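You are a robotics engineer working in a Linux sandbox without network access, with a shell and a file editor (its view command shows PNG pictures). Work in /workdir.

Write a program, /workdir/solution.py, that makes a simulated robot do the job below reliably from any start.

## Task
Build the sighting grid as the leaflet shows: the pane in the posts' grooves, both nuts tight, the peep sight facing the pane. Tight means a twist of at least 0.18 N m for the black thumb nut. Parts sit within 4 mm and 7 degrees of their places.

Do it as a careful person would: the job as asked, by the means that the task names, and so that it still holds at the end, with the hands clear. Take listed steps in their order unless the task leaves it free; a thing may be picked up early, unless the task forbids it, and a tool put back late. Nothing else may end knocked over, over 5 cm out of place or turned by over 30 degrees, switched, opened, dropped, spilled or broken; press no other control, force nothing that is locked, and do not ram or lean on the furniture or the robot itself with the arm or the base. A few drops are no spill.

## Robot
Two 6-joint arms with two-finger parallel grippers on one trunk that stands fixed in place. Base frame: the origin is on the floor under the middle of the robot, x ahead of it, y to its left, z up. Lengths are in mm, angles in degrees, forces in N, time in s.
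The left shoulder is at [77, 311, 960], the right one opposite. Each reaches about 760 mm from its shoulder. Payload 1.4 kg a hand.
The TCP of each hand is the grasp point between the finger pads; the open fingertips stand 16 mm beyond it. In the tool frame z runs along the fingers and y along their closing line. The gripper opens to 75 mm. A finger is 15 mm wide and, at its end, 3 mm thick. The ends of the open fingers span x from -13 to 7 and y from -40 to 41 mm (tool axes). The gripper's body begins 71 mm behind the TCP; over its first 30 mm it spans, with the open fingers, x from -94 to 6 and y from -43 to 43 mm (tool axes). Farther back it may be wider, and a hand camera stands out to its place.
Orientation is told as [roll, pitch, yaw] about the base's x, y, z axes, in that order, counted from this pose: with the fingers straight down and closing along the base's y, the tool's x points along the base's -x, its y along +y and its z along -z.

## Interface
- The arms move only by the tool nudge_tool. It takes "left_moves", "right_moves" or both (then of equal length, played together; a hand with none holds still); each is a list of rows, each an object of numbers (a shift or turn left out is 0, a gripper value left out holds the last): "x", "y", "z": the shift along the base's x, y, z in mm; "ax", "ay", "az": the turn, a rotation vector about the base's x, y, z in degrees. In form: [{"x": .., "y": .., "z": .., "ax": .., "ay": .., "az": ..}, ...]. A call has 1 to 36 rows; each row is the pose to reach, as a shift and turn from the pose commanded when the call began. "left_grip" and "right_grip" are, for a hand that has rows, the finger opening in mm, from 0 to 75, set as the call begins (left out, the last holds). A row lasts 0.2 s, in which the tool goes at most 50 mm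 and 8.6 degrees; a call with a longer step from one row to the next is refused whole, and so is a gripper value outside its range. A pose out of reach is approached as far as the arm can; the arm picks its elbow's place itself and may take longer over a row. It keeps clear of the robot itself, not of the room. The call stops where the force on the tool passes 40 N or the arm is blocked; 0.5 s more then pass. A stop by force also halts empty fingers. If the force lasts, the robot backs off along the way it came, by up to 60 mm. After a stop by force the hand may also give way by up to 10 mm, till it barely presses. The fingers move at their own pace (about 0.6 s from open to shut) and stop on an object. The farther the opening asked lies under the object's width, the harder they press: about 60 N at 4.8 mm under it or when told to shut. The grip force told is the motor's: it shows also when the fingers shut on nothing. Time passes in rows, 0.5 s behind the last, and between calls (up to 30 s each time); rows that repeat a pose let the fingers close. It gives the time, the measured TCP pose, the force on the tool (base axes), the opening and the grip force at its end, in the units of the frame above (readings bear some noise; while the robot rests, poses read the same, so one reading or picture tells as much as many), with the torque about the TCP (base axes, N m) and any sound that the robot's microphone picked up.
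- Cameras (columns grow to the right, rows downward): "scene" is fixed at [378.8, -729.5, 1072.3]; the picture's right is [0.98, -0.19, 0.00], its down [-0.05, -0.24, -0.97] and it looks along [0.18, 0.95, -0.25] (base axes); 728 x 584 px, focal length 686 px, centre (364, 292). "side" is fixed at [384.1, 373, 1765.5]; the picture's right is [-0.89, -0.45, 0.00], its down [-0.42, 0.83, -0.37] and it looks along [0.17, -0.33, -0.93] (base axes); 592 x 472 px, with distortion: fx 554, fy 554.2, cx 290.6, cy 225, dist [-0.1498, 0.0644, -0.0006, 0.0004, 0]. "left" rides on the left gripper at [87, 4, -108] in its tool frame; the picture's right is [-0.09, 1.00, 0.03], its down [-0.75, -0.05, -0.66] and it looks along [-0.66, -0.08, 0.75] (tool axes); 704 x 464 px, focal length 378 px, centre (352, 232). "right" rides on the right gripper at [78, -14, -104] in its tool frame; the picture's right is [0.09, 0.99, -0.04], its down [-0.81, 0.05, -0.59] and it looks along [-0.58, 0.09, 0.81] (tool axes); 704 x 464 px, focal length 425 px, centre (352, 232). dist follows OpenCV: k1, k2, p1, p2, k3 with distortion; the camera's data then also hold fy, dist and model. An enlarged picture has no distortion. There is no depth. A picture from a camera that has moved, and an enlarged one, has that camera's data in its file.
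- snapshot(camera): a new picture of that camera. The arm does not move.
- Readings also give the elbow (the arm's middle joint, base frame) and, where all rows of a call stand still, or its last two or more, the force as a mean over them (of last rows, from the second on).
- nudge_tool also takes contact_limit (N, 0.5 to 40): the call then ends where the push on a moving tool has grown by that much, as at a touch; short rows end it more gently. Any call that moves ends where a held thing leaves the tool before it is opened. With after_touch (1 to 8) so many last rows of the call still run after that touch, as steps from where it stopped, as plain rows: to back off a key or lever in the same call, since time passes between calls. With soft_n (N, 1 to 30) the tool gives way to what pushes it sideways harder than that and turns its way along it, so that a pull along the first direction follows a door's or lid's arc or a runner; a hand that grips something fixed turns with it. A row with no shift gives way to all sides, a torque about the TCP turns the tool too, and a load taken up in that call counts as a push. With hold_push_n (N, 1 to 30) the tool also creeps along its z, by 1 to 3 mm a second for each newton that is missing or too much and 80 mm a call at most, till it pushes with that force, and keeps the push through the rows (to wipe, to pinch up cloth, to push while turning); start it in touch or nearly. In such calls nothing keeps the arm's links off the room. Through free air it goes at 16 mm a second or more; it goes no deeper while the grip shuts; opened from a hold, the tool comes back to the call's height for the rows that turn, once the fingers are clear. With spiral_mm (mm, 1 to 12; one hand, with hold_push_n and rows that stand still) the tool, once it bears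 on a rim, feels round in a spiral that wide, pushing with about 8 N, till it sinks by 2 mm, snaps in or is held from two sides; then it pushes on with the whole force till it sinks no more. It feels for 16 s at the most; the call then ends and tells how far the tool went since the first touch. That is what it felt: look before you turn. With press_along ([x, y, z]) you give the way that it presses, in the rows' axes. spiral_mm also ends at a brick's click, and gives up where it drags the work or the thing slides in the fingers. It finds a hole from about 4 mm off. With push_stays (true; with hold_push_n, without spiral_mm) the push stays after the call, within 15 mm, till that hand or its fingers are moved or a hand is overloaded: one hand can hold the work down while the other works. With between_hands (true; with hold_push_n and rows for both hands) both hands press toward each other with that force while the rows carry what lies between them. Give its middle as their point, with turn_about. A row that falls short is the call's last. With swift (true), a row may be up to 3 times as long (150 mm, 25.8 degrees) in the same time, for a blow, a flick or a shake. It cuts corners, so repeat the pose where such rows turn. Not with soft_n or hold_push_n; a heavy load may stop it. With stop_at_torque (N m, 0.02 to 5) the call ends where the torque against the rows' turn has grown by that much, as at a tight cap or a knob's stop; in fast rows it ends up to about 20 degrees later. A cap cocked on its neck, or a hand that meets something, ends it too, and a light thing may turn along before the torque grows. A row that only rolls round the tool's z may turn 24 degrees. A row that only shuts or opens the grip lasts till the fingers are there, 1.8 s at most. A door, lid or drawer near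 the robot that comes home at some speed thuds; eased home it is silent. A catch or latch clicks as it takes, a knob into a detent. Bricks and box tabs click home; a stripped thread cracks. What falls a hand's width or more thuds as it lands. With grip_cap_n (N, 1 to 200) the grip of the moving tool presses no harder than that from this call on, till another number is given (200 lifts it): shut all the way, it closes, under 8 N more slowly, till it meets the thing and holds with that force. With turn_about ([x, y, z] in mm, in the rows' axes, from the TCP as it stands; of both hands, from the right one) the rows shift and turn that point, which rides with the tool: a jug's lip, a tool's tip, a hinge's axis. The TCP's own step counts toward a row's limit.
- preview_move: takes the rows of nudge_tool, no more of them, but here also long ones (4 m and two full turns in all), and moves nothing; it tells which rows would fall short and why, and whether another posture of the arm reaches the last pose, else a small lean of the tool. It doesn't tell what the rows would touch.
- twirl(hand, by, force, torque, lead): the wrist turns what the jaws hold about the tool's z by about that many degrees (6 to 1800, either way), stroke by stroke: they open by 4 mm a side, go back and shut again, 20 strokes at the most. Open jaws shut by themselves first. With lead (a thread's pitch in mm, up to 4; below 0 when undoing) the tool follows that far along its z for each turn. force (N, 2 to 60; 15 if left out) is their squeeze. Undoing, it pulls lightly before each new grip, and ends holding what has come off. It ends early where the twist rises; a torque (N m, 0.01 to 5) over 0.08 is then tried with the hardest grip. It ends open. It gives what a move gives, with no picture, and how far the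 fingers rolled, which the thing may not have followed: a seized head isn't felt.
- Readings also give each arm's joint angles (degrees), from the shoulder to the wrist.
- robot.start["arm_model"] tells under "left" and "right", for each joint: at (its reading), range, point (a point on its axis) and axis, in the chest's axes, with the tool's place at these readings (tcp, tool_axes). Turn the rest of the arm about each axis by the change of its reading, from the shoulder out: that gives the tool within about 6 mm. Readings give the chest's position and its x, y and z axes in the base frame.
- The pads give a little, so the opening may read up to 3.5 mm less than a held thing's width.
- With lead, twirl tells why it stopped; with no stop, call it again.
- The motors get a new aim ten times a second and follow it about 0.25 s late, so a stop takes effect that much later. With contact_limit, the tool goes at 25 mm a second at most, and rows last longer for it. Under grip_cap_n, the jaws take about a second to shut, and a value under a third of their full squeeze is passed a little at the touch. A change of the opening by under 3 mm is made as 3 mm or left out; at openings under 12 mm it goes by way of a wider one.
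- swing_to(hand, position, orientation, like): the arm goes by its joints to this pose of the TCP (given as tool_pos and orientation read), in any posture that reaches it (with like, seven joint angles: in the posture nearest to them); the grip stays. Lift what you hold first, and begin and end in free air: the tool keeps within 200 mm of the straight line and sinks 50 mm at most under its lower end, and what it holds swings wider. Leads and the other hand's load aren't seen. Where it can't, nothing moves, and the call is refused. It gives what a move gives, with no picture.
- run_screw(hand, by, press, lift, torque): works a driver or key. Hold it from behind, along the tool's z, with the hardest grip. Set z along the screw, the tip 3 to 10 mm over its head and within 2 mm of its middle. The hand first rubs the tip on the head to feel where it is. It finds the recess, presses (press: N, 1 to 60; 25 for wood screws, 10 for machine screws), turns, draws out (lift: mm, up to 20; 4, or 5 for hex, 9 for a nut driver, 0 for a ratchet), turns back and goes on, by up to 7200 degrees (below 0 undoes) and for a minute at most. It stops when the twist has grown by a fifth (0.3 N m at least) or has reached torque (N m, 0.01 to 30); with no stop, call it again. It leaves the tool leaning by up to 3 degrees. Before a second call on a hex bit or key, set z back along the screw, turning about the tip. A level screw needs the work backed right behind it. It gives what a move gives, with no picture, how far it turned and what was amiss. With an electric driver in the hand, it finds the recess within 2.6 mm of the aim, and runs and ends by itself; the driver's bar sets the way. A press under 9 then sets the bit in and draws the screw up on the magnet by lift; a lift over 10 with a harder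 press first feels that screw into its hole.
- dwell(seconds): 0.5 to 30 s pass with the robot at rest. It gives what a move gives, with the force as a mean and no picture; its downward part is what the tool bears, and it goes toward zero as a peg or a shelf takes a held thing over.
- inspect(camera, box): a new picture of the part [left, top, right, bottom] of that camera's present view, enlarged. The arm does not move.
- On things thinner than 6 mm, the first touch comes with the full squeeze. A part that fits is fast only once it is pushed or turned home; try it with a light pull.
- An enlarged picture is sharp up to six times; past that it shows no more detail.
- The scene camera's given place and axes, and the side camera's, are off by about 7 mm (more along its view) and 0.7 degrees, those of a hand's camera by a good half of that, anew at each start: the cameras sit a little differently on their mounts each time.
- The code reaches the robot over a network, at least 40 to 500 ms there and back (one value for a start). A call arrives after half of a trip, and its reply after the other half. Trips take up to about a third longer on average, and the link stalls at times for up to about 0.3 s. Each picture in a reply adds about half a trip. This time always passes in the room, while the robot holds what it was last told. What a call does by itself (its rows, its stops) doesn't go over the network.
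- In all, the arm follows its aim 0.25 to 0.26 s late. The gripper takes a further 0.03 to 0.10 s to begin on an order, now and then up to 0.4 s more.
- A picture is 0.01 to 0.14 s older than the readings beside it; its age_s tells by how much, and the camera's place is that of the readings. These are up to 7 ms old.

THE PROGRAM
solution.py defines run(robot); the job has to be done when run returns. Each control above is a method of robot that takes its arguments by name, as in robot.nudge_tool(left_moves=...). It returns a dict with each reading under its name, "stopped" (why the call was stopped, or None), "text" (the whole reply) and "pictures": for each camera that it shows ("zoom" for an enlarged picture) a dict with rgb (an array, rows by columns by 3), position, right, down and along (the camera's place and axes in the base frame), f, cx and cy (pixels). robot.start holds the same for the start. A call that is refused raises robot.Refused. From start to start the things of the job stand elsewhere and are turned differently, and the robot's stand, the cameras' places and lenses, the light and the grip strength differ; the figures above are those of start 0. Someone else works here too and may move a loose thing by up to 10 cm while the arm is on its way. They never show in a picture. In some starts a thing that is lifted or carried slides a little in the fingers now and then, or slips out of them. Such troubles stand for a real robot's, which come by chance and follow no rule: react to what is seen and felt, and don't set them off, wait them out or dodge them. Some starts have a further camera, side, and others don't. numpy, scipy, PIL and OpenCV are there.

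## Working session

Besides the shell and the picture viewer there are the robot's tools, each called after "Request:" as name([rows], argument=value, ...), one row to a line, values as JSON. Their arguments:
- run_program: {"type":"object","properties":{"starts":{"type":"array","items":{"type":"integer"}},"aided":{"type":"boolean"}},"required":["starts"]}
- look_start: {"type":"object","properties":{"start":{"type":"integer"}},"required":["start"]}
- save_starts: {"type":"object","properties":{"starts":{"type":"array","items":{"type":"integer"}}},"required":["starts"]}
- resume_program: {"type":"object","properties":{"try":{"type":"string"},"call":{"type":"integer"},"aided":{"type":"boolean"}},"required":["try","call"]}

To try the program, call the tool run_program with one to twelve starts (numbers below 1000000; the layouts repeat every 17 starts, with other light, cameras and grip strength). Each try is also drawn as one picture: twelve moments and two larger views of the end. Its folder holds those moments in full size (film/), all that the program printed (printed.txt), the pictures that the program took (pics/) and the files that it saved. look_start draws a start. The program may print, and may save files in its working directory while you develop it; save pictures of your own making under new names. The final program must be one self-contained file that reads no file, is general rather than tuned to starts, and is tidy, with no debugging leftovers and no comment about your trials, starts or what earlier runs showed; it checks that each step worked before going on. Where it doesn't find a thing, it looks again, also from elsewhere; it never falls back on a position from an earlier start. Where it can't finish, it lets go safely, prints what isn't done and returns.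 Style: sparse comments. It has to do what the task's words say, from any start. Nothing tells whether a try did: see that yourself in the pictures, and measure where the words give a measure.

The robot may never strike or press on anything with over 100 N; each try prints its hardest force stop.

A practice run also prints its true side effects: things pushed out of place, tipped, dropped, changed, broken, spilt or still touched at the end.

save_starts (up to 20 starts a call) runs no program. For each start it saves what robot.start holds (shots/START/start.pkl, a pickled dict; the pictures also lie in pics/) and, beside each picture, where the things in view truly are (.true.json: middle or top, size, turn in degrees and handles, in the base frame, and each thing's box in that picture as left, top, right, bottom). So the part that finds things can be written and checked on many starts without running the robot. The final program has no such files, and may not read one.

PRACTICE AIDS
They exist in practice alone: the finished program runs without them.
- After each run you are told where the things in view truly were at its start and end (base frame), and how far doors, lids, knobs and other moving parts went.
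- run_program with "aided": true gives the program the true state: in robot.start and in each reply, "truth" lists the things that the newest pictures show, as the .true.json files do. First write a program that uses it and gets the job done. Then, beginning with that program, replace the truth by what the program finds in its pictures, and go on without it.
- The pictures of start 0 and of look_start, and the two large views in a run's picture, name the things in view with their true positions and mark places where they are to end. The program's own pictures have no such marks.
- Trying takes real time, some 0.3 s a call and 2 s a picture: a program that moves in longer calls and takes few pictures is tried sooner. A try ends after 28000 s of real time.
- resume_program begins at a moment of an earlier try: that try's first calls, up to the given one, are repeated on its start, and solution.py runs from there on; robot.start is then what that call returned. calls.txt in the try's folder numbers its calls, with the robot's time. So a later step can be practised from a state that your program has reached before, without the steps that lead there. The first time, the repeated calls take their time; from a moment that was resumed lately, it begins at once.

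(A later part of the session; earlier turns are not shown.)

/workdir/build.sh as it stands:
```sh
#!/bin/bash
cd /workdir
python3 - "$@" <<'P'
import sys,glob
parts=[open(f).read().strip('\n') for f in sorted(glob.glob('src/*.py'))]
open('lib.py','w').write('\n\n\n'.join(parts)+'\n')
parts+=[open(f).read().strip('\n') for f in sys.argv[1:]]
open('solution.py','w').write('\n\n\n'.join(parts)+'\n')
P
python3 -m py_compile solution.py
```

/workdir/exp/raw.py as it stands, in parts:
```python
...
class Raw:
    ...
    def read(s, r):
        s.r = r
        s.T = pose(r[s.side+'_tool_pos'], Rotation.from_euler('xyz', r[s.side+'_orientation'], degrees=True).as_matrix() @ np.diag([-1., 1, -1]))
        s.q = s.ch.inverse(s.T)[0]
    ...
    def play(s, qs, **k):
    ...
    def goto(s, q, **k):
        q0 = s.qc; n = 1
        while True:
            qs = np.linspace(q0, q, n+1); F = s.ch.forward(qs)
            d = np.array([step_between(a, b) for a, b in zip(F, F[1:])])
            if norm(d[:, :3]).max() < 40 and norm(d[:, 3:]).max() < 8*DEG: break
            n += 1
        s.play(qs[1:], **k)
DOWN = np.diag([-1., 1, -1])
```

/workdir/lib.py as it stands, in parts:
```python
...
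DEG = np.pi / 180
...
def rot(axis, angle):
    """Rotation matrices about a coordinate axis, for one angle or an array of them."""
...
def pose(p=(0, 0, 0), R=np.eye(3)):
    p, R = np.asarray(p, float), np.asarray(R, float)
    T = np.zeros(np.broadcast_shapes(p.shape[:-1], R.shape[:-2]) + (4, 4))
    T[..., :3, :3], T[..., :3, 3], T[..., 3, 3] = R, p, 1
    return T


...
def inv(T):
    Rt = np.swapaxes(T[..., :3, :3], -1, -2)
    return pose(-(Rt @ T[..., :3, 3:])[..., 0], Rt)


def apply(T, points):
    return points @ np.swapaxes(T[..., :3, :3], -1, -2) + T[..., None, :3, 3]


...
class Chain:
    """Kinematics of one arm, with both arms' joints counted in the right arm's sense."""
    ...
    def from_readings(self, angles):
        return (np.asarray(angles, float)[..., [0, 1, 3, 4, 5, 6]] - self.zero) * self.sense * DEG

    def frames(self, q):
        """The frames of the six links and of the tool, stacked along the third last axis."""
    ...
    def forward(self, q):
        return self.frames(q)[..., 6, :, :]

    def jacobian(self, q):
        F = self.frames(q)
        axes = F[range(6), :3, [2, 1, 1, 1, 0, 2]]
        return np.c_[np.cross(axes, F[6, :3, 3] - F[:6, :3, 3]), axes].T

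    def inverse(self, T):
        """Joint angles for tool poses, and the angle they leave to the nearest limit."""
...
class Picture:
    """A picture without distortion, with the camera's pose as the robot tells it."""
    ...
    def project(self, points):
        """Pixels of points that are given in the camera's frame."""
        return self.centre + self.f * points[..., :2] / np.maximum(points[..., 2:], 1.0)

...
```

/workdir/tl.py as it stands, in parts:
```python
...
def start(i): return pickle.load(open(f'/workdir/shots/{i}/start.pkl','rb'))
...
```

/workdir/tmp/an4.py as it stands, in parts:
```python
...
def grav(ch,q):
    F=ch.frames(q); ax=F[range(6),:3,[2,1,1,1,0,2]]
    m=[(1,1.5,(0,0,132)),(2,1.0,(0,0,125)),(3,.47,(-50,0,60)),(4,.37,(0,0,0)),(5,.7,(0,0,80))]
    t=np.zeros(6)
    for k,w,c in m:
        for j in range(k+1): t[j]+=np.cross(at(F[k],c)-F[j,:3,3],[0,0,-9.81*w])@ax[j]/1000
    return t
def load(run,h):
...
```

```bash
cd /workdir; cat > tmp/an5.py <<'E'
from lib import *; from tl import *
np.set_printoptions(precision=2,suppress=True,linewidth=250,floatmode='fixed')
D=pickle.load(open(sorted(glob.glob('runs/*_start13/data.pkl'))[-1],'rb')); ch=Chain(D['start'],'right')
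for j in range(6):
    L=[o for o in D['out'] if o[0]==j]; p0=Picture('right',L[1][4]); q0=L[1][2]; M=inv(ch.forward(q0))@p0.told
    g0=cv2.cvtColor(p0.rgb,cv2.COLOR_RGB2GRAY); m=np.zeros_like(g0); m[30:140,30:-30]=1
    u=cv2.goodFeaturesToTrack(g0,60,.02,8,mask=m)
    d=np.c_[(u[:,0]-p0.centre)/p0.f,np.ones(len(u))]@p0.told[:3,:3].T; X=p0.told[:3,3]+d*((760-p0.told[2,3])/d[:,2])[:,None]
    q=q0.copy(); q[j]-=DEG; fl=u[:,0]-p0.project(apply(inv(ch.forward(q)@M),X))
    R=[]
    for _,qc,qm,r,pic in L:
        v,st,_=cv2.calcOpticalFlowPyrLK(g0,cv2.cvtColor(pic['rgb'],cv2.COLOR_RGB2GRAY),u,None)
        t=np.median((((v-u)[:,0]*fl).sum(1)/(fl*fl).sum(1))[st[:,0]>0])
        qp=ch.inverse(Picture('r',pic).told@inv(M))[0]
        R.append([(qc-q0)[j]/DEG,(qm-q0)[j]/DEG,(qp-q0)[j]/DEG,t])
    R=np.array(R); print('J',j+1); print(' cmd ',R[:,0]); print(' read',R[:,2]); print(' true',R[:,3])
E
python3 - < tmp/an5.py
```

```text
J 1
 cmd  [ 0.34  0.34  0.04 -0.26 -0.50 -0.68 -0.86 -1.04 -1.22 -1.46 -1.70 -1.94 -1.94 -1.70 -1.46 -1.28 -1.10 -0.92 -0.74 -0.56 -0.38 -0.38]
 read [-0.00  0.00 -0.03 -0.20 -0.33 -0.37 -0.39 -0.51 -0.75 -1.00 -1.24 -1.44 -1.44 -1.43 -1.36 -1.26 -1.11 -1.08 -1.05 -0.93 -0.76 -0.76]
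 true [ 0.00  0.00  0.02  0.02  0.02  0.03  0.03 -0.08 -0.31 -0.57 -0.82 -1.05 -1.05 -1.04 -1.04 -1.06 -1.05 -1.05 -1.05 -0.90 -0.73 -0.74]
J 2
 cmd  [ 1.12  1.12  0.52 -0.08 -0.56 -0.92 -1.28 -1.64 -2.00 -2.48 -2.96 -3.44 -3.44 -2.96 -2.48 -2.12 -1.76 -1.40 -1.04 -0.68 -0.32 -0.32]
 read [-0.00 -0.00 -0.03 -0.05 -0.06 -0.06 -0.08 -0.11 -0.14 -0.47 -1.19 -1.77 -1.77 -1.75 -1.74 -1.65 -1.64 -1.63 -1.62 -1.63 -1.62 -1.62]
 true [ 0.00  0.00  0.01  0.00  0.00  0.00 -0.00 -0.00 -0.01 -0.33 -1.05 -1.60 -1.60 -1.60 -1.60 -1.61 -1.60 -1.61 -1.61 -1.60 -1.60 -1.60]
J 3
 cmd  [ 0.75  0.75  0.15 -0.45 -0.93 -1.29 -1.65 -2.01 -2.37 -2.85 -3.33 -3.81 -3.81 -3.33 -2.85 -2.49 -2.13 -1.77 -1.41 -1.05 -0.69 -0.69]
 read [-0.00 -0.00  0.05  0.03 -0.01 -0.03 -0.80 -1.07 -1.56 -1.57 -2.19 -2.98 -2.98 -2.99 -2.99 -2.98 -2.92 -2.19 -2.02 -1.86 -1.08 -1.08]
 true [-0.00  0.00 -0.00 -0.01 -0.14 -0.14 -0.92 -1.11 -1.68 -1.67 -2.12 -3.11 -3.14 -3.14 -3.13 -3.11 -3.06 -2.28 -2.14 -2.04 -1.15 -1.13]
J 4
 cmd  [ 0.99  0.99  0.49 -0.01 -0.41 -0.71 -1.01 -1.31 -1.61 -2.01 -2.41 -2.81 -2.81 -2.41 -2.01 -1.71 -1.41 -1.11 -0.81 -0.51 -0.21 -0.21]
 read [-0.00 -0.00  0.28  0.24  0.22  0.21  0.20 -0.16 -0.49 -0.82 -1.70 -1.72 -1.72 -1.76 -1.76 -1.74 -1.73 -1.72 -1.26 -1.25 -1.02 -1.02]
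 true [-0.00  0.00  0.34  0.31  0.32  0.32  0.29 -0.08 -0.42 -0.65 -1.59 -1.59 -1.59 -1.65 -1.66 -1.65 -1.66 -1.66 -1.23 -1.23 -0.97 -0.97]
J 5
 cmd  [ 0.89  0.89  0.39 -0.11 -0.51 -0.81 -1.11 -1.41 -1.71 -2.11 -2.51 -2.91 -2.91 -2.51 -2.11 -1.81 -1.51 -1.21 -0.91 -0.61 -0.31 -0.31]
 read [-0.00 -0.00 -0.02 -0.11 -0.20 -0.22 -0.27 -0.58 -0.94 -1.24 -1.53 -1.86 -1.86 -1.89 -1.83 -1.74 -1.74 -1.62 -1.64 -1.36 -1.36 -1.36]
 true [-0.00  0.00 -0.00 -0.00 -0.00 -0.00 -0.00 -0.28 -0.66 -0.93 -1.22 -1.55 -1.54 -1.56 -1.56 -1.56 -1.56 -1.56 -1.56 -1.34 -1.32 -1.33]
J 6
 cmd  [ 0.82  0.82  0.32 -0.18 -0.58 -0.88 -1.18 -1.48 -1.78 -2.18 -2.58 -2.98 -2.98 -2.58 -2.18 -1.88 -1.58 -1.28 -0.98 -0.68 -0.38 -0.38]
 read [-0.00  0.00 -0.03 -0.08 -0.12 -0.16 -0.32 -0.47 -0.86 -1.30 -1.53 -1.91 -1.91 -1.91 -1.91 -1.85 -1.85 -1.82 -1.54 -1.31 -1.31 -1.31]
 true [-0.03  0.00  0.00  0.02 -0.04  0.02 -0.13 -0.36 -0.68 -1.15 -1.33 -1.77 -1.80 -1.78 -1.79 -1.79 -1.78 -1.77 -1.48 -1.25 -1.16 -1.22]
```

```bash
cd /workdir
cat > exp/e5.py <<'E'
def run(robot):
    np.set_printoptions(precision=2,suppress=True,linewidth=250,floatmode='fixed')
    a = Raw(robot, 'right'); out = []
    q0 = a.ch.inverse(pose((430, -60, 930), rot(2, .5)@rot(1, -15*DEG)@DOWN))[0]
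    a.goto(q0); a.play([q0]*4)
    D = np.array([.4, 1.4, .9, .9, .9, .85])*DEG
    for back in (0.4, -0.6):
      for s in (1, -1):
        R = []
        a.play([a.q+s*.4*D]*3); a.play([a.q+s*.4*D]*3)
        for A in np.arange(1.0, 3.3, .12)+(0 if back > 0 else .4):
            q = a.q.copy(); A = A*np.array([1, .85, 1, 1.2, 1.2, 1.5])
            a.play([q+s*A*D, q+s*.4*D, q+s*.4*D] if back > 0 else [q+s*back*D, q+s*A*D, q+s*back*D, q+s*.4*D, q+s*.4*D])
            R.append((a.q-q)*s/DEG*100)
        print(back, s); print(np.array(R).T.round().astype(int))
    print('.'*1800)
E
sed -i "s/    print('.'\*1800)//" exp/e5.py; ./build.sh exp/raw.py exp/e5.py
```

```text
(no output)
```

Request:
run_program(starts=[13])

```text
start 13: the program crashed; ended at 25 s after 18 calls; force stops 0; side effects: none; picture: runs/011_start13/film.png
truly, at the start (base frame, mm): grid frame base middle [480.0, 27.0, 757.0], turned -92.0 degrees; grooved post middle [375.0, 255.0, 828.0], turned -179.0 degrees; grooved post middle [437.0, 253.0, 828.0], turned -173.0 degrees; grid pane middle [560.0, -140.0, 804.0], turned 4.0 degrees; top rail middle [296.0, -158.0, 753.0], turned 86.0 degrees; sight stem middle [483.0, 191.0, 772.0], turned 160.0 degrees; peep sight middle [288.0, 121.0, 768.0], turned -64.0 degrees; black thumb nut middle [294.0, 206.0, 754.0], turned -142.0 degrees; black thumb nut middle [595.0, 30.0, 754.0], turned 95.0 degrees; thick thumb middle [351.0, 429.0, 774.0], turned -148.0 degrees; brass column middle [467.0, -284.0, 823.0], turned -135.0 degrees; wrist stand middle [485.0, 558.0, 777.0], turned -46.0 degrees; prism arm middle [362.0, -313.0, 760.0], turned -26.0 degrees; column holder middle [467.0, -284.0, 760.0], turned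 -135.0 degrees; pane holder middle [560.0, -138.0, 758.0], turned -86.0 degrees; long finger joint middle [425.0, 756.0, 781.0], turned -96.0 degrees
truly, at the end (base frame, mm): grid frame base middle [480.0, 27.0, 757.0], turned -92.0 degrees; grooved post middle [375.0, 255.0, 828.0], turned -179.0 degrees; grooved post middle [437.0, 253.0, 828.0], turned -173.0 degrees; grid pane middle [560.0, -140.0, 804.0], turned 4.0 degrees; top rail middle [296.0, -158.0, 753.0], turned 86.0 degrees; sight stem middle [483.0, 191.0, 772.0], turned 160.0 degrees; peep sight middle [288.0, 121.0, 768.0], turned -64.0 degrees; black thumb nut middle [294.0, 206.0, 754.0], turned -142.0 degrees; black thumb nut middle [595.0, 30.0, 754.0], turned 95.0 degrees; brass column middle [467.0, -284.0, 823.0], turned -135.0 degrees; pane holder middle [560.0, -138.0, 758.0], turned -86.0 degrees; thick thumb middle [351.0, 429.0, 774.0], turned -148.0 degrees; column holder middle [467.0, -284.0, 760.0], turned -135.0 degrees; prism arm middle [362.0, -313.0, 760.0], turned -26.0 degrees; wrist stand middle [485.0, 558.0, 777.0], turned -46.0 degrees; long finger joint middle [425.0, 756.0, 781.0], turned -96.0 degrees
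Traceback (most recent call last):
  File "solution.py", line 418, in run
    a.play([q+s*A*D, q+s*.4*D, q+s*.4*D] if back > 0 else [q+s*back*D, q+s*A*D, q+s*back*D, q+s*.4*D, q+s*.4*D])
    ~~~~~~^^^^^^^^^^^^^^^^^^^^^^^^^^^^^^^^^^^^^^^^^^^^^^^^^^^^^^^^^^^^^^^^^^^^^^^^^^^^^^^^^^^^^^^^^^^^^^^^^^^^^^
  File "solution.py", line 391, in play
    r = s.robot.nudge_tool(**{s.side+'_moves': rows}, **k)
Refused: row 1 steps farther than a row can; nothing moved
```

```bash
cd /workdir; head -12 $(ls -d runs/* | tail -1)/printed.txt
```

```text
Traceback (most recent call last):
  File "solution.py", line 418, in run
    a.play([q+s*A*D, q+s*.4*D, q+s*.4*D] if back > 0 else [q+s*back*D, q+s*A*D, q+s*back*D, q+s*.4*D, q+s*.4*D])
    ~~~~~~^^^^^^^^^^^^^^^^^^^^^^^^^^^^^^^^^^^^^^^^^^^^^^^^^^^^^^^^^^^^^^^^^^^^^^^^^^^^^^^^^^^^^^^^^^^^^^^^^^^^^^
  File "solution.py", line 391, in play
    r = s.robot.nudge_tool(**{s.side+'_moves': rows}, **k)
```

```bash
cd /workdir; python3 - <<'E'
s=open('exp/e5.py').read()
s=s.replace("for s in (1, -1):","for s in (np.array([1,1,-1,1,1,1]), -np.array([1,1,-1,1,1,1])):").replace("np.arange(1.0, 3.3, .12)","np.arange(1.0, 2.5, .08)")
s=s.replace("            a.play([q+s*A*D","            try: a.play([q+s*A*D").replace("            R.append(","            except robot.Refused: break\n            R.append(")
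open('exp/e5.py','w').write(s)
E
./build.sh exp/raw.py exp/e5.py
```

```text
(no output)
```

Request:
run_program(starts=[13])

```text
start 13: the program ran to its end; ended at 138 s after 86 calls; force stops 0; side effects: none; picture: runs/012_start13/film.png
truly, at the start (base frame, mm): grid frame base middle [480.0, 27.0, 757.0], turned -92.0 degrees; grooved post middle [375.0, 255.0, 828.0], turned -179.0 degrees; grooved post middle [437.0, 253.0, 828.0], turned -173.0 degrees; grid pane middle [560.0, -140.0, 804.0], turned 4.0 degrees; top rail middle [296.0, -158.0, 753.0], turned 86.0 degrees; sight stem middle [483.0, 191.0, 772.0], turned 160.0 degrees; peep sight middle [288.0, 121.0, 768.0], turned -64.0 degrees; black thumb nut middle [294.0, 206.0, 754.0], turned -142.0 degrees; black thumb nut middle [595.0, 30.0, 754.0], turned 95.0 degrees; thick thumb middle [351.0, 429.0, 774.0], turned -148.0 degrees; brass column middle [467.0, -284.0, 823.0], turned -135.0 degrees; wrist stand middle [485.0, 558.0, 777.0], turned -46.0 degrees; prism arm middle [362.0, -313.0, 760.0], turned -26.0 degrees; column holder middle [467.0, -284.0, 760.0], turned -135.0 degrees; pane holder middle [560.0, -138.0, 758.0], turned -86.0 degrees; long finger joint middle [425.0, 756.0, 781.0], turned -96.0 degrees
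truly, at the end (base frame, mm): grid frame base middle [480.0, 27.0, 757.0], turned -92.0 degrees; grooved post middle [375.0, 255.0, 828.0], turned -179.0 degrees; grooved post middle [437.0, 253.0, 828.0], turned -173.0 degrees; grid pane middle [560.0, -140.0, 804.0], turned 4.0 degrees; top rail middle [296.0, -158.0, 753.0], turned 86.0 degrees; sight stem middle [483.0, 191.0, 772.0], turned 160.0 degrees; peep sight middle [288.0, 121.0, 768.0], turned -64.0 degrees; black thumb nut middle [294.0, 206.0, 754.0], turned -142.0 degrees; black thumb nut middle [595.0, 30.0, 754.0], turned 95.0 degrees; brass column middle [467.0, -284.0, 823.0], turned -135.0 degrees; pane holder middle [560.0, -138.0, 758.0], turned -86.0 degrees; column holder middle [467.0, -284.0, 760.0], turned -135.0 degrees; thick thumb middle [351.0, 429.0, 774.0], turned -148.0 degrees; prism arm middle [362.0, -313.0, 760.0], turned -26.0 degrees; wrist stand middle [485.0, 558.0, 777.0], turned -46.0 degrees; long finger joint middle [425.0, 756.0, 781.0], turned -96.0 degrees
0.4 [ 1  1 -1  1  1  1]
[[  2   1   2  -1   4   0   6   5   3   0   1   6   5   1  -3   1  16  12  17]
 [-10   9   2  -7   1  -1  -6  13  -4  14  19  32  17  31  34  40  37  47  47]
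 [-18  13   3  -9  -3   1  -4  10  -6   7  18  20   2  24  10  25  17  24  34]
 [  3  25   3  -1  28  14  15  32   3  39  45  45  32  53  45  56  47  54  61]
 [  2  11  15   5  22  13  27  32  32  33  33  32  32  41  29  37  58  55  68]
 [ 12  12  21  19  24  20  35  26  52  41  42  47  46  53  59  53  58  65  90]]
0.4 [-1 -1  1 -1 -1 -1]
[[  2   4   0  -2   3  -2   0   0  -1  -5   4   2   0   2   3   1   2  -1  -1]
 [  4   7  -3  -4  -5   0   5  -4  11 -12   5   1   0   3   1  -3   7   1  20]
 [  8  20  12  29   7   2  57  28  36  35  48  72  42  35  28  43  47  66  80]
 [  6  17   8  15   8   4  36  19  32  22  32  42  42  41  36  35  47  54  67]
 [  1  11   5   6  14   2  16  18  15  19  29  42  36  35  36  38  36  50  48]
 [ 12  14  20  17  23  18  20  39  49  35  54  62  50  53  63  61  63  79  79]]
-0.6 [ 1  1 -1  1  1  1]
[[ -2   0   2  -2   4   2  -3   3   2   2  -2   7  11   8  10  10   2   8  15]
 [  5  -2   4  -8  -3   5  -4   4  -5   5   3  -5   4   4  34  21  55  20  26]
 [  7  -4  16 -16  -1   7  -7   8 -10   7   4   1   3  -6  29  18  48   7  20]
 [  4   1  14  12  15   6   1  19  14   9  18  27  11  26  52  44  56  42  39]
 [ 12  22  22   0  12  23  22  23  43  32  32  42  44  60  46  47  64  64  65]
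 [ 18  20  22  18  34  32  27  44  53  32  49  57  62  59  72  62  74  71  68]]
-0.6 [-1 -1  1 -1 -1 -1]
[[  7   1   1  -3   3  -1   0   0  -2  -1  -6   2   4  -1   3  -1   5   3   7]
 [ -8   0   9  -6   0   7   0   4 -10  -1  -3  10   6  -4  -6  -6  22  15   4]
 [ -2   0  59  36   0   9  12  23  72  60  34  58  96  75  50  50 127 113  99]
 [  9   3  34  26  10  17  21  29  43  41  29  59  63  52  49  39  80  81  67]
 [  0   0   5   5  20   8  20  30  20  26  34  30  37  36  33  43  54  52  52]
 [ 17  21  22  17  34  20  31  31  49  50  45  43  65  70  74  80  86  94  98]]
```

```bash
cd /workdir
cat > tmp/an6.py <<'E'
from lib import *; from tl import *
np.set_printoptions(precision=3,suppress=True,linewidth=250)
D=pickle.load(open('runs/010_start13/data.pkl','rb')); ch=Chain(D['start'],'right')
X=np.array([np.r_[r['left_tool_pos'],r['left_orientation'],r['left_elbow'],r['left_joint angles'],r['chest position']] for _,_,_,r,_ in D['out']])
print(X.std(0)); print(np.corrcoef(X[:,[0,1,2,6,7,8,16,17,18]].T)[:3])
R=[];Wr=[];E=[];Js=[]
for _,qc,q,r,p in D['out']:
    R.append(np.r_[(ch.from_readings(r['right_joint angles'])-q)/DEG, r['right_elbow']-ch.frames(q)[2,:3,3]])
print(np.mean(R,0),np.std(R,0))
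for run in('008_start1','008_start13'):
  D=pickle.load(open(f'runs/{run}/data.pkl','rb'))
  for h in('left','right'):
    ch=Chain(D['start'],h); A=[];Y=[]
    for qs,r in D['log'][h]:
        if len(qs)!=2: continue
        q=ch.from_readings(r[h+'_joint angles']); J=ch.jacobian(q); J[:3]/=1000
        A.append(-np.linalg.inv(J.T)*(qs[-1]-q)); Y.append(np.r_[r.get(h+'_mean force',r[h+'_ft_force']),r[h+'_ft_torque']])
    A,Y=np.array(A),np.array(Y)
    for sl in(slice(0,3),slice(3,6)):
        a,y=A[:,sl].reshape(-1,6),Y[:,sl].ravel(); k=np.linalg.lstsq(a,y,rcond=None)[0]; print(k,(a@k-y).std(),y.std())
E
python3 - < tmp/an6.py
```

```text
[0. 0. 0. 0. 0. 0. 0. 0. 0. 0. 0. 0. 0. 0. 0. 0. 0. 0. 0.]
[[ 1. nan  1.  1. nan  1. nan nan -1.]
 [nan nan nan nan nan nan nan nan nan]
 [ 1. nan  1.  1. nan  1. nan nan -1.]]
[-0.     0.038 -0.023  0.019  0.012 -0.     0.262 -0.05  -0.073] [0.034 0.046 0.075 0.055 0.041 0.039 0.263 0.212 0.27 ]
[35.492 40.322 31.48   4.088 -2.661  4.115] 0.8241270716592674 3.8010477336039723
[-5.335  1.617 -0.735  3.053  5.152  4.085] 0.040416072446871426 0.07848384767406405
[39.185 39.764 34.415 -0.021 -5.69   0.386] 1.2354918860253312 3.969861542390162
[-1.902 -0.128  0.409  3.173  4.795  3.682] 0.03507499700593509 0.08050745848901183
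[36.267 38.418 28.871  5.095  4.273  0.471] 1.00460452311149 4.090316031647329
[-5.938  0.505 -1.139  4.149  5.156  4.051] 0.03731793061639444 0.07774262947121262
[30.481 42.357 24.509  4.888 12.651  2.832] 0.6800921958619341 4.958736974565208
[-0.559  0.649 -0.852  3.054  4.338  3.985] 0.03145230061965274 0.07956796218366162
numpy/lib/_function_base_impl.py:3065: RuntimeWarning: invalid value encountered in divide
  c /= stddev[:, None]
numpy/lib/_function_base_impl.py:3066: RuntimeWarning: invalid value encountered in divide
  c /= stddev[None, :]
```

```bash
cd /workdir
cat > tmp/an7.py <<'E'
__name__='x'
exec(open('tmp/an4.py').read())
for run in('008_start1','008_start13'):
    for h in('left','right'):
        ch,M,Q,E,C=load(run,h); G=np.array([grav(ch,q) for q in Q]); C=C/DEG
        o=[]
        for j in (0,1,2,3):
            s=np.sign(C[:,j]); A=np.c_[s,s*abs(G[:,j]),np.ones(len(s)),Q[:,j]-Q[:,j].mean()]; k=np.linalg.lstsq(A,C[:,j],rcond=None)[0]; o.append(np.r_[k,(A@k-C[:,j]).std()])
        print(*o, abs(G).mean(0), G.std(0)[:4])
# robot's plate
for i,c,pts in((1,'side',[(40,228),(98,312),(413,62)]),(0,'side',[(563,113)]),(4,'scene',[(371,405),(241,418)]),(4,'scene',[(370,463),(250,481)])):
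    p=start(i)['pictures'][c]
    for u in pts:
        K=np.array([[p['f'],0,p['cx']],[0,p['f'],p['cy']],[0,0,1]]); n=cv2.undistortPoints(np.float32([[u]]),K,p.get('dist',np.zeros(5)))[0,0]
        d=n[0]*p['right']+n[1]*p['down']+p['along']; print(i,c,u,*[(p['position']+d*(z-p['position'][2])/d[2]).round() for z in(893,830)])
E
python3 - < tmp/an7.py
```

```text
[ 0.45 -0.    0.12 -0.28  0.16] [ 0.12  0.12 -0.18 -0.32  0.21] [ 1.4  -0.08 -0.07  0.29  0.24] [ 0.6   0.39 -0.06 -0.16  0.19] [0.   6.27 5.59 0.61 0.11 0.  ] [0.   2.47 0.25 0.24]
[ 0.37 -0.    0.1   0.13  0.17] [ 0.58  0.07 -0.15 -0.45  0.28] [-1.31  0.37 -0.01  0.45  0.37] [0.42 0.36 0.01 0.89 0.22] [0.   7.53 5.64 0.63 0.12 0.  ] [0.   1.78 0.17 0.17]
[ 0.38 -0.    0.02  0.34  0.15] [ 0.21  0.11 -0.21  0.06  0.21] [ 1.57 -0.13 -0.04  0.46  0.26] [ 0.81  0.08 -0.06 -0.05  0.19] [0.   6.9  5.54 0.57 0.11 0.  ] [0.   2.55 0.25 0.24]
[ 0.25  0.   -0.01 -0.06  0.15] [ 0.53  0.09 -0.06  0.1   0.33] [-0.24  0.25 -0.24  0.01  0.21] [ 0.62  0.48 -0.03  0.17  0.14] [0.   8.69 5.62 0.62 0.13 0.  ] [0.   1.72 0.18 0.17]
1 side (40, 228) [ -59. -418.  893.] [ -89. -433.  830.]
1 side (98, 312) [ 161. -421.  893.] [ 143. -436.  830.]
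1 side (413, 62) [147. 427. 893.] [128. 458. 830.]
0 side (563, 113) [ 177. -385.  893.] [ 162. -440.  830.]
4 scene (371, 405) [ 134. -495.  893.] [ 212. -355.  830.]
4 scene (241, 418) [  23. -469.  893.] [  74. -322.  830.]
4 scene (370, 463) [  77. -598.  893.] [ 141. -482.  830.]
4 scene (250, 481) [ -12. -583.  893.] [  31. -463.  830.]
```

```bash
cd /workdir && ls -la . src exp tmp && cat build.sh tl.py
```

```text
.:
total 92
drwxr-xr-x 10 agent agent  4096 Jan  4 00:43 .
drwxr-xr-x 22 root  root   4096 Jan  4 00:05 ..
drwxr-xr-x  2 agent agent  4096 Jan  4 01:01 __pycache__
-rwxr-xr-x  1 agent agent   338 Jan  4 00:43 build.sh
drwxr-xr-x  2 agent agent  4096 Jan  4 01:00 exp
-rw-r--r--  1 agent agent 16435 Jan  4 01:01 lib.py
drwxr-xr-x  2 agent agent  4096 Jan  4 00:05 pics
drwxr-xr-x 11 agent agent  4096 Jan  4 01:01 runs
drwxr-xr-x 77 agent agent  4096 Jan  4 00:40 shots
-rw-r--r--  1 agent agent 18736 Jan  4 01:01 solution.py
drwxr-xr-x  2 agent agent  4096 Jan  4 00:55 src
drwxr-xr-x  3 agent agent  4096 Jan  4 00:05 start0
-rw-r--r--  1 agent agent   988 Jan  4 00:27 tl.py
drwxr-xr-x  2 agent agent  4096 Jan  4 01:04 tmp

exp:
total 32
drwxr-xr-x  2 agent agent 4096 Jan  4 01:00 .
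drwxr-xr-x 10 agent agent 4096 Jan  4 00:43 ..
-rw-r--r--  1 agent agent 1679 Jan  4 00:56 dims.py
-rw-r--r--  1 agent agent 1792 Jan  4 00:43 e2.py
-rw-r--r--  1 agent agent 1035 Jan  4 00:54 e3.py
-rw-r--r--  1 agent agent  696 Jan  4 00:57 e4.py
-rw-r--r--  1 agent agent  877 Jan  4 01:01 e5.py
-rw-r--r--  1 agent agent 1421 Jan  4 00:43 raw.py

src:
total 28
drwxr-xr-x  2 agent agent 4096 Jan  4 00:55 .
drwxr-xr-x 10 agent agent 4096 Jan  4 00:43 ..
-rw-r--r--  1 agent agent 2247 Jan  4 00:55 10_geom.py
-rw-r--r--  1 agent agent 3273 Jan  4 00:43 15_kin.py
-rw-r--r--  1 agent agent 3289 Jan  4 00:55 20_shapes.py
-rw-r--r--  1 agent agent 7620 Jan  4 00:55 30_vision.py

tmp:
total 10080
drwxr-xr-x  2 agent agent    4096 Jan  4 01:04 .
drwxr-xr-x 10 agent agent    4096 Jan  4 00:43 ..
-rw-r--r--  1 agent agent   10007 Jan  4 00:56 008_start1.pkl
-rw-r--r--  1 agent agent    9834 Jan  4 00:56 008_start13.pkl
-rw-r--r--  1 agent agent 2327659 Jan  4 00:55 a.png
-rw-r--r--  1 agent agent    1012 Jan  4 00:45 an1.py
-rw-r--r--  1 agent agent    1271 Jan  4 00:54 an2.py
-rw-r--r--  1 agent agent     199 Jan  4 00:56 an3.py
-rw-r--r--  1 agent agent    2578 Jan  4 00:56 an4.py
-rw-r--r--  1 agent agent    1122 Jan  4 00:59 an5.py
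-rw-r--r--  1 agent agent    1204 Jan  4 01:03 an6.py
-rw-r--r--  1 agent agent     950 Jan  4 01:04 an7.py
-rw-r--r--  1 agent agent 3182188 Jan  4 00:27 b.png
-rw-r--r--  1 agent agent    3547 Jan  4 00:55 ba.py
-rw-r--r--  1 agent agent  637588 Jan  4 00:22 scene_0.jpg
-rw-r--r--  1 agent agent  640283 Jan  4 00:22 scene_1.jpg
-rw-r--r--  1 agent agent  580046 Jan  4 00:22 scene_2.jpg
-rw-r--r--  1 agent agent  406624 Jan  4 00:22 side_0.jpg
-rw-r--r--  1 agent agent  471089 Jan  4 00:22 side_1.jpg
-rw-r--r--  1 agent agent  373857 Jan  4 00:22 side_2.jpg
-rw-r--r--  1 agent agent 1616103 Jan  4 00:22 z.png
#!/bin/bash
cd /workdir
python3 - "$@" <<'P'
import sys,glob
parts=[open(f).read().strip('\n') for f in sorted(glob.glob('src/*.py'))]
open('lib.py','w').write('\n\n\n'.join(parts)+'\n')
parts+=[open(f).read().strip('\n') for f in sys.argv[1:]]
open('solution.py','w').write('\n\n\n'.join(parts)+'\n')
P
python3 -m py_compile solution.py
import json,glob,pickle,numpy as np
def truth(i):
    seen={}
    for f in glob.glob(f'/workdir/shots/{i}/pics/*.true.json'):
        for t in json.load(open(f))['things']:
            seen[(t['name'],tuple(t['centre']))]=t
    return [seen[k] for k in sorted(seen)]
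def start(i): return pickle.load(open(f'/workdir/shots/{i}/start.pkl','rb'))
import cv2
def mont(files,out,cols=3,w=600,label=True):
    ims=[]
    for f in files:
        im=cv2.imread(f) if isinstance(f,str) else f
        im=cv2.resize(im,(w,int(w*im.shape[0]/im.shape[1])),interpolation=cv2.INTER_AREA if w<im.shape[1] else cv2.INTER_CUBIC)
        if label and isinstance(f,str): cv2.putText(im,f.split('/')[-1][:-4],(4,16),0,0.5,(0,255,255),1)
        ims.append(im)
    h=max(i.shape[0] for i in ims)
    ims=[np.vstack([i,np.zeros((h-i.shape[0],w,3),np.uint8)]) for i in ims]
    while len(ims)%cols: ims.append(ims[0]*0)
    cv2.imwrite(out,np.vstack([np.hstack(ims[i:i+cols]) for i in range(0,len(ims),cols)]))
```

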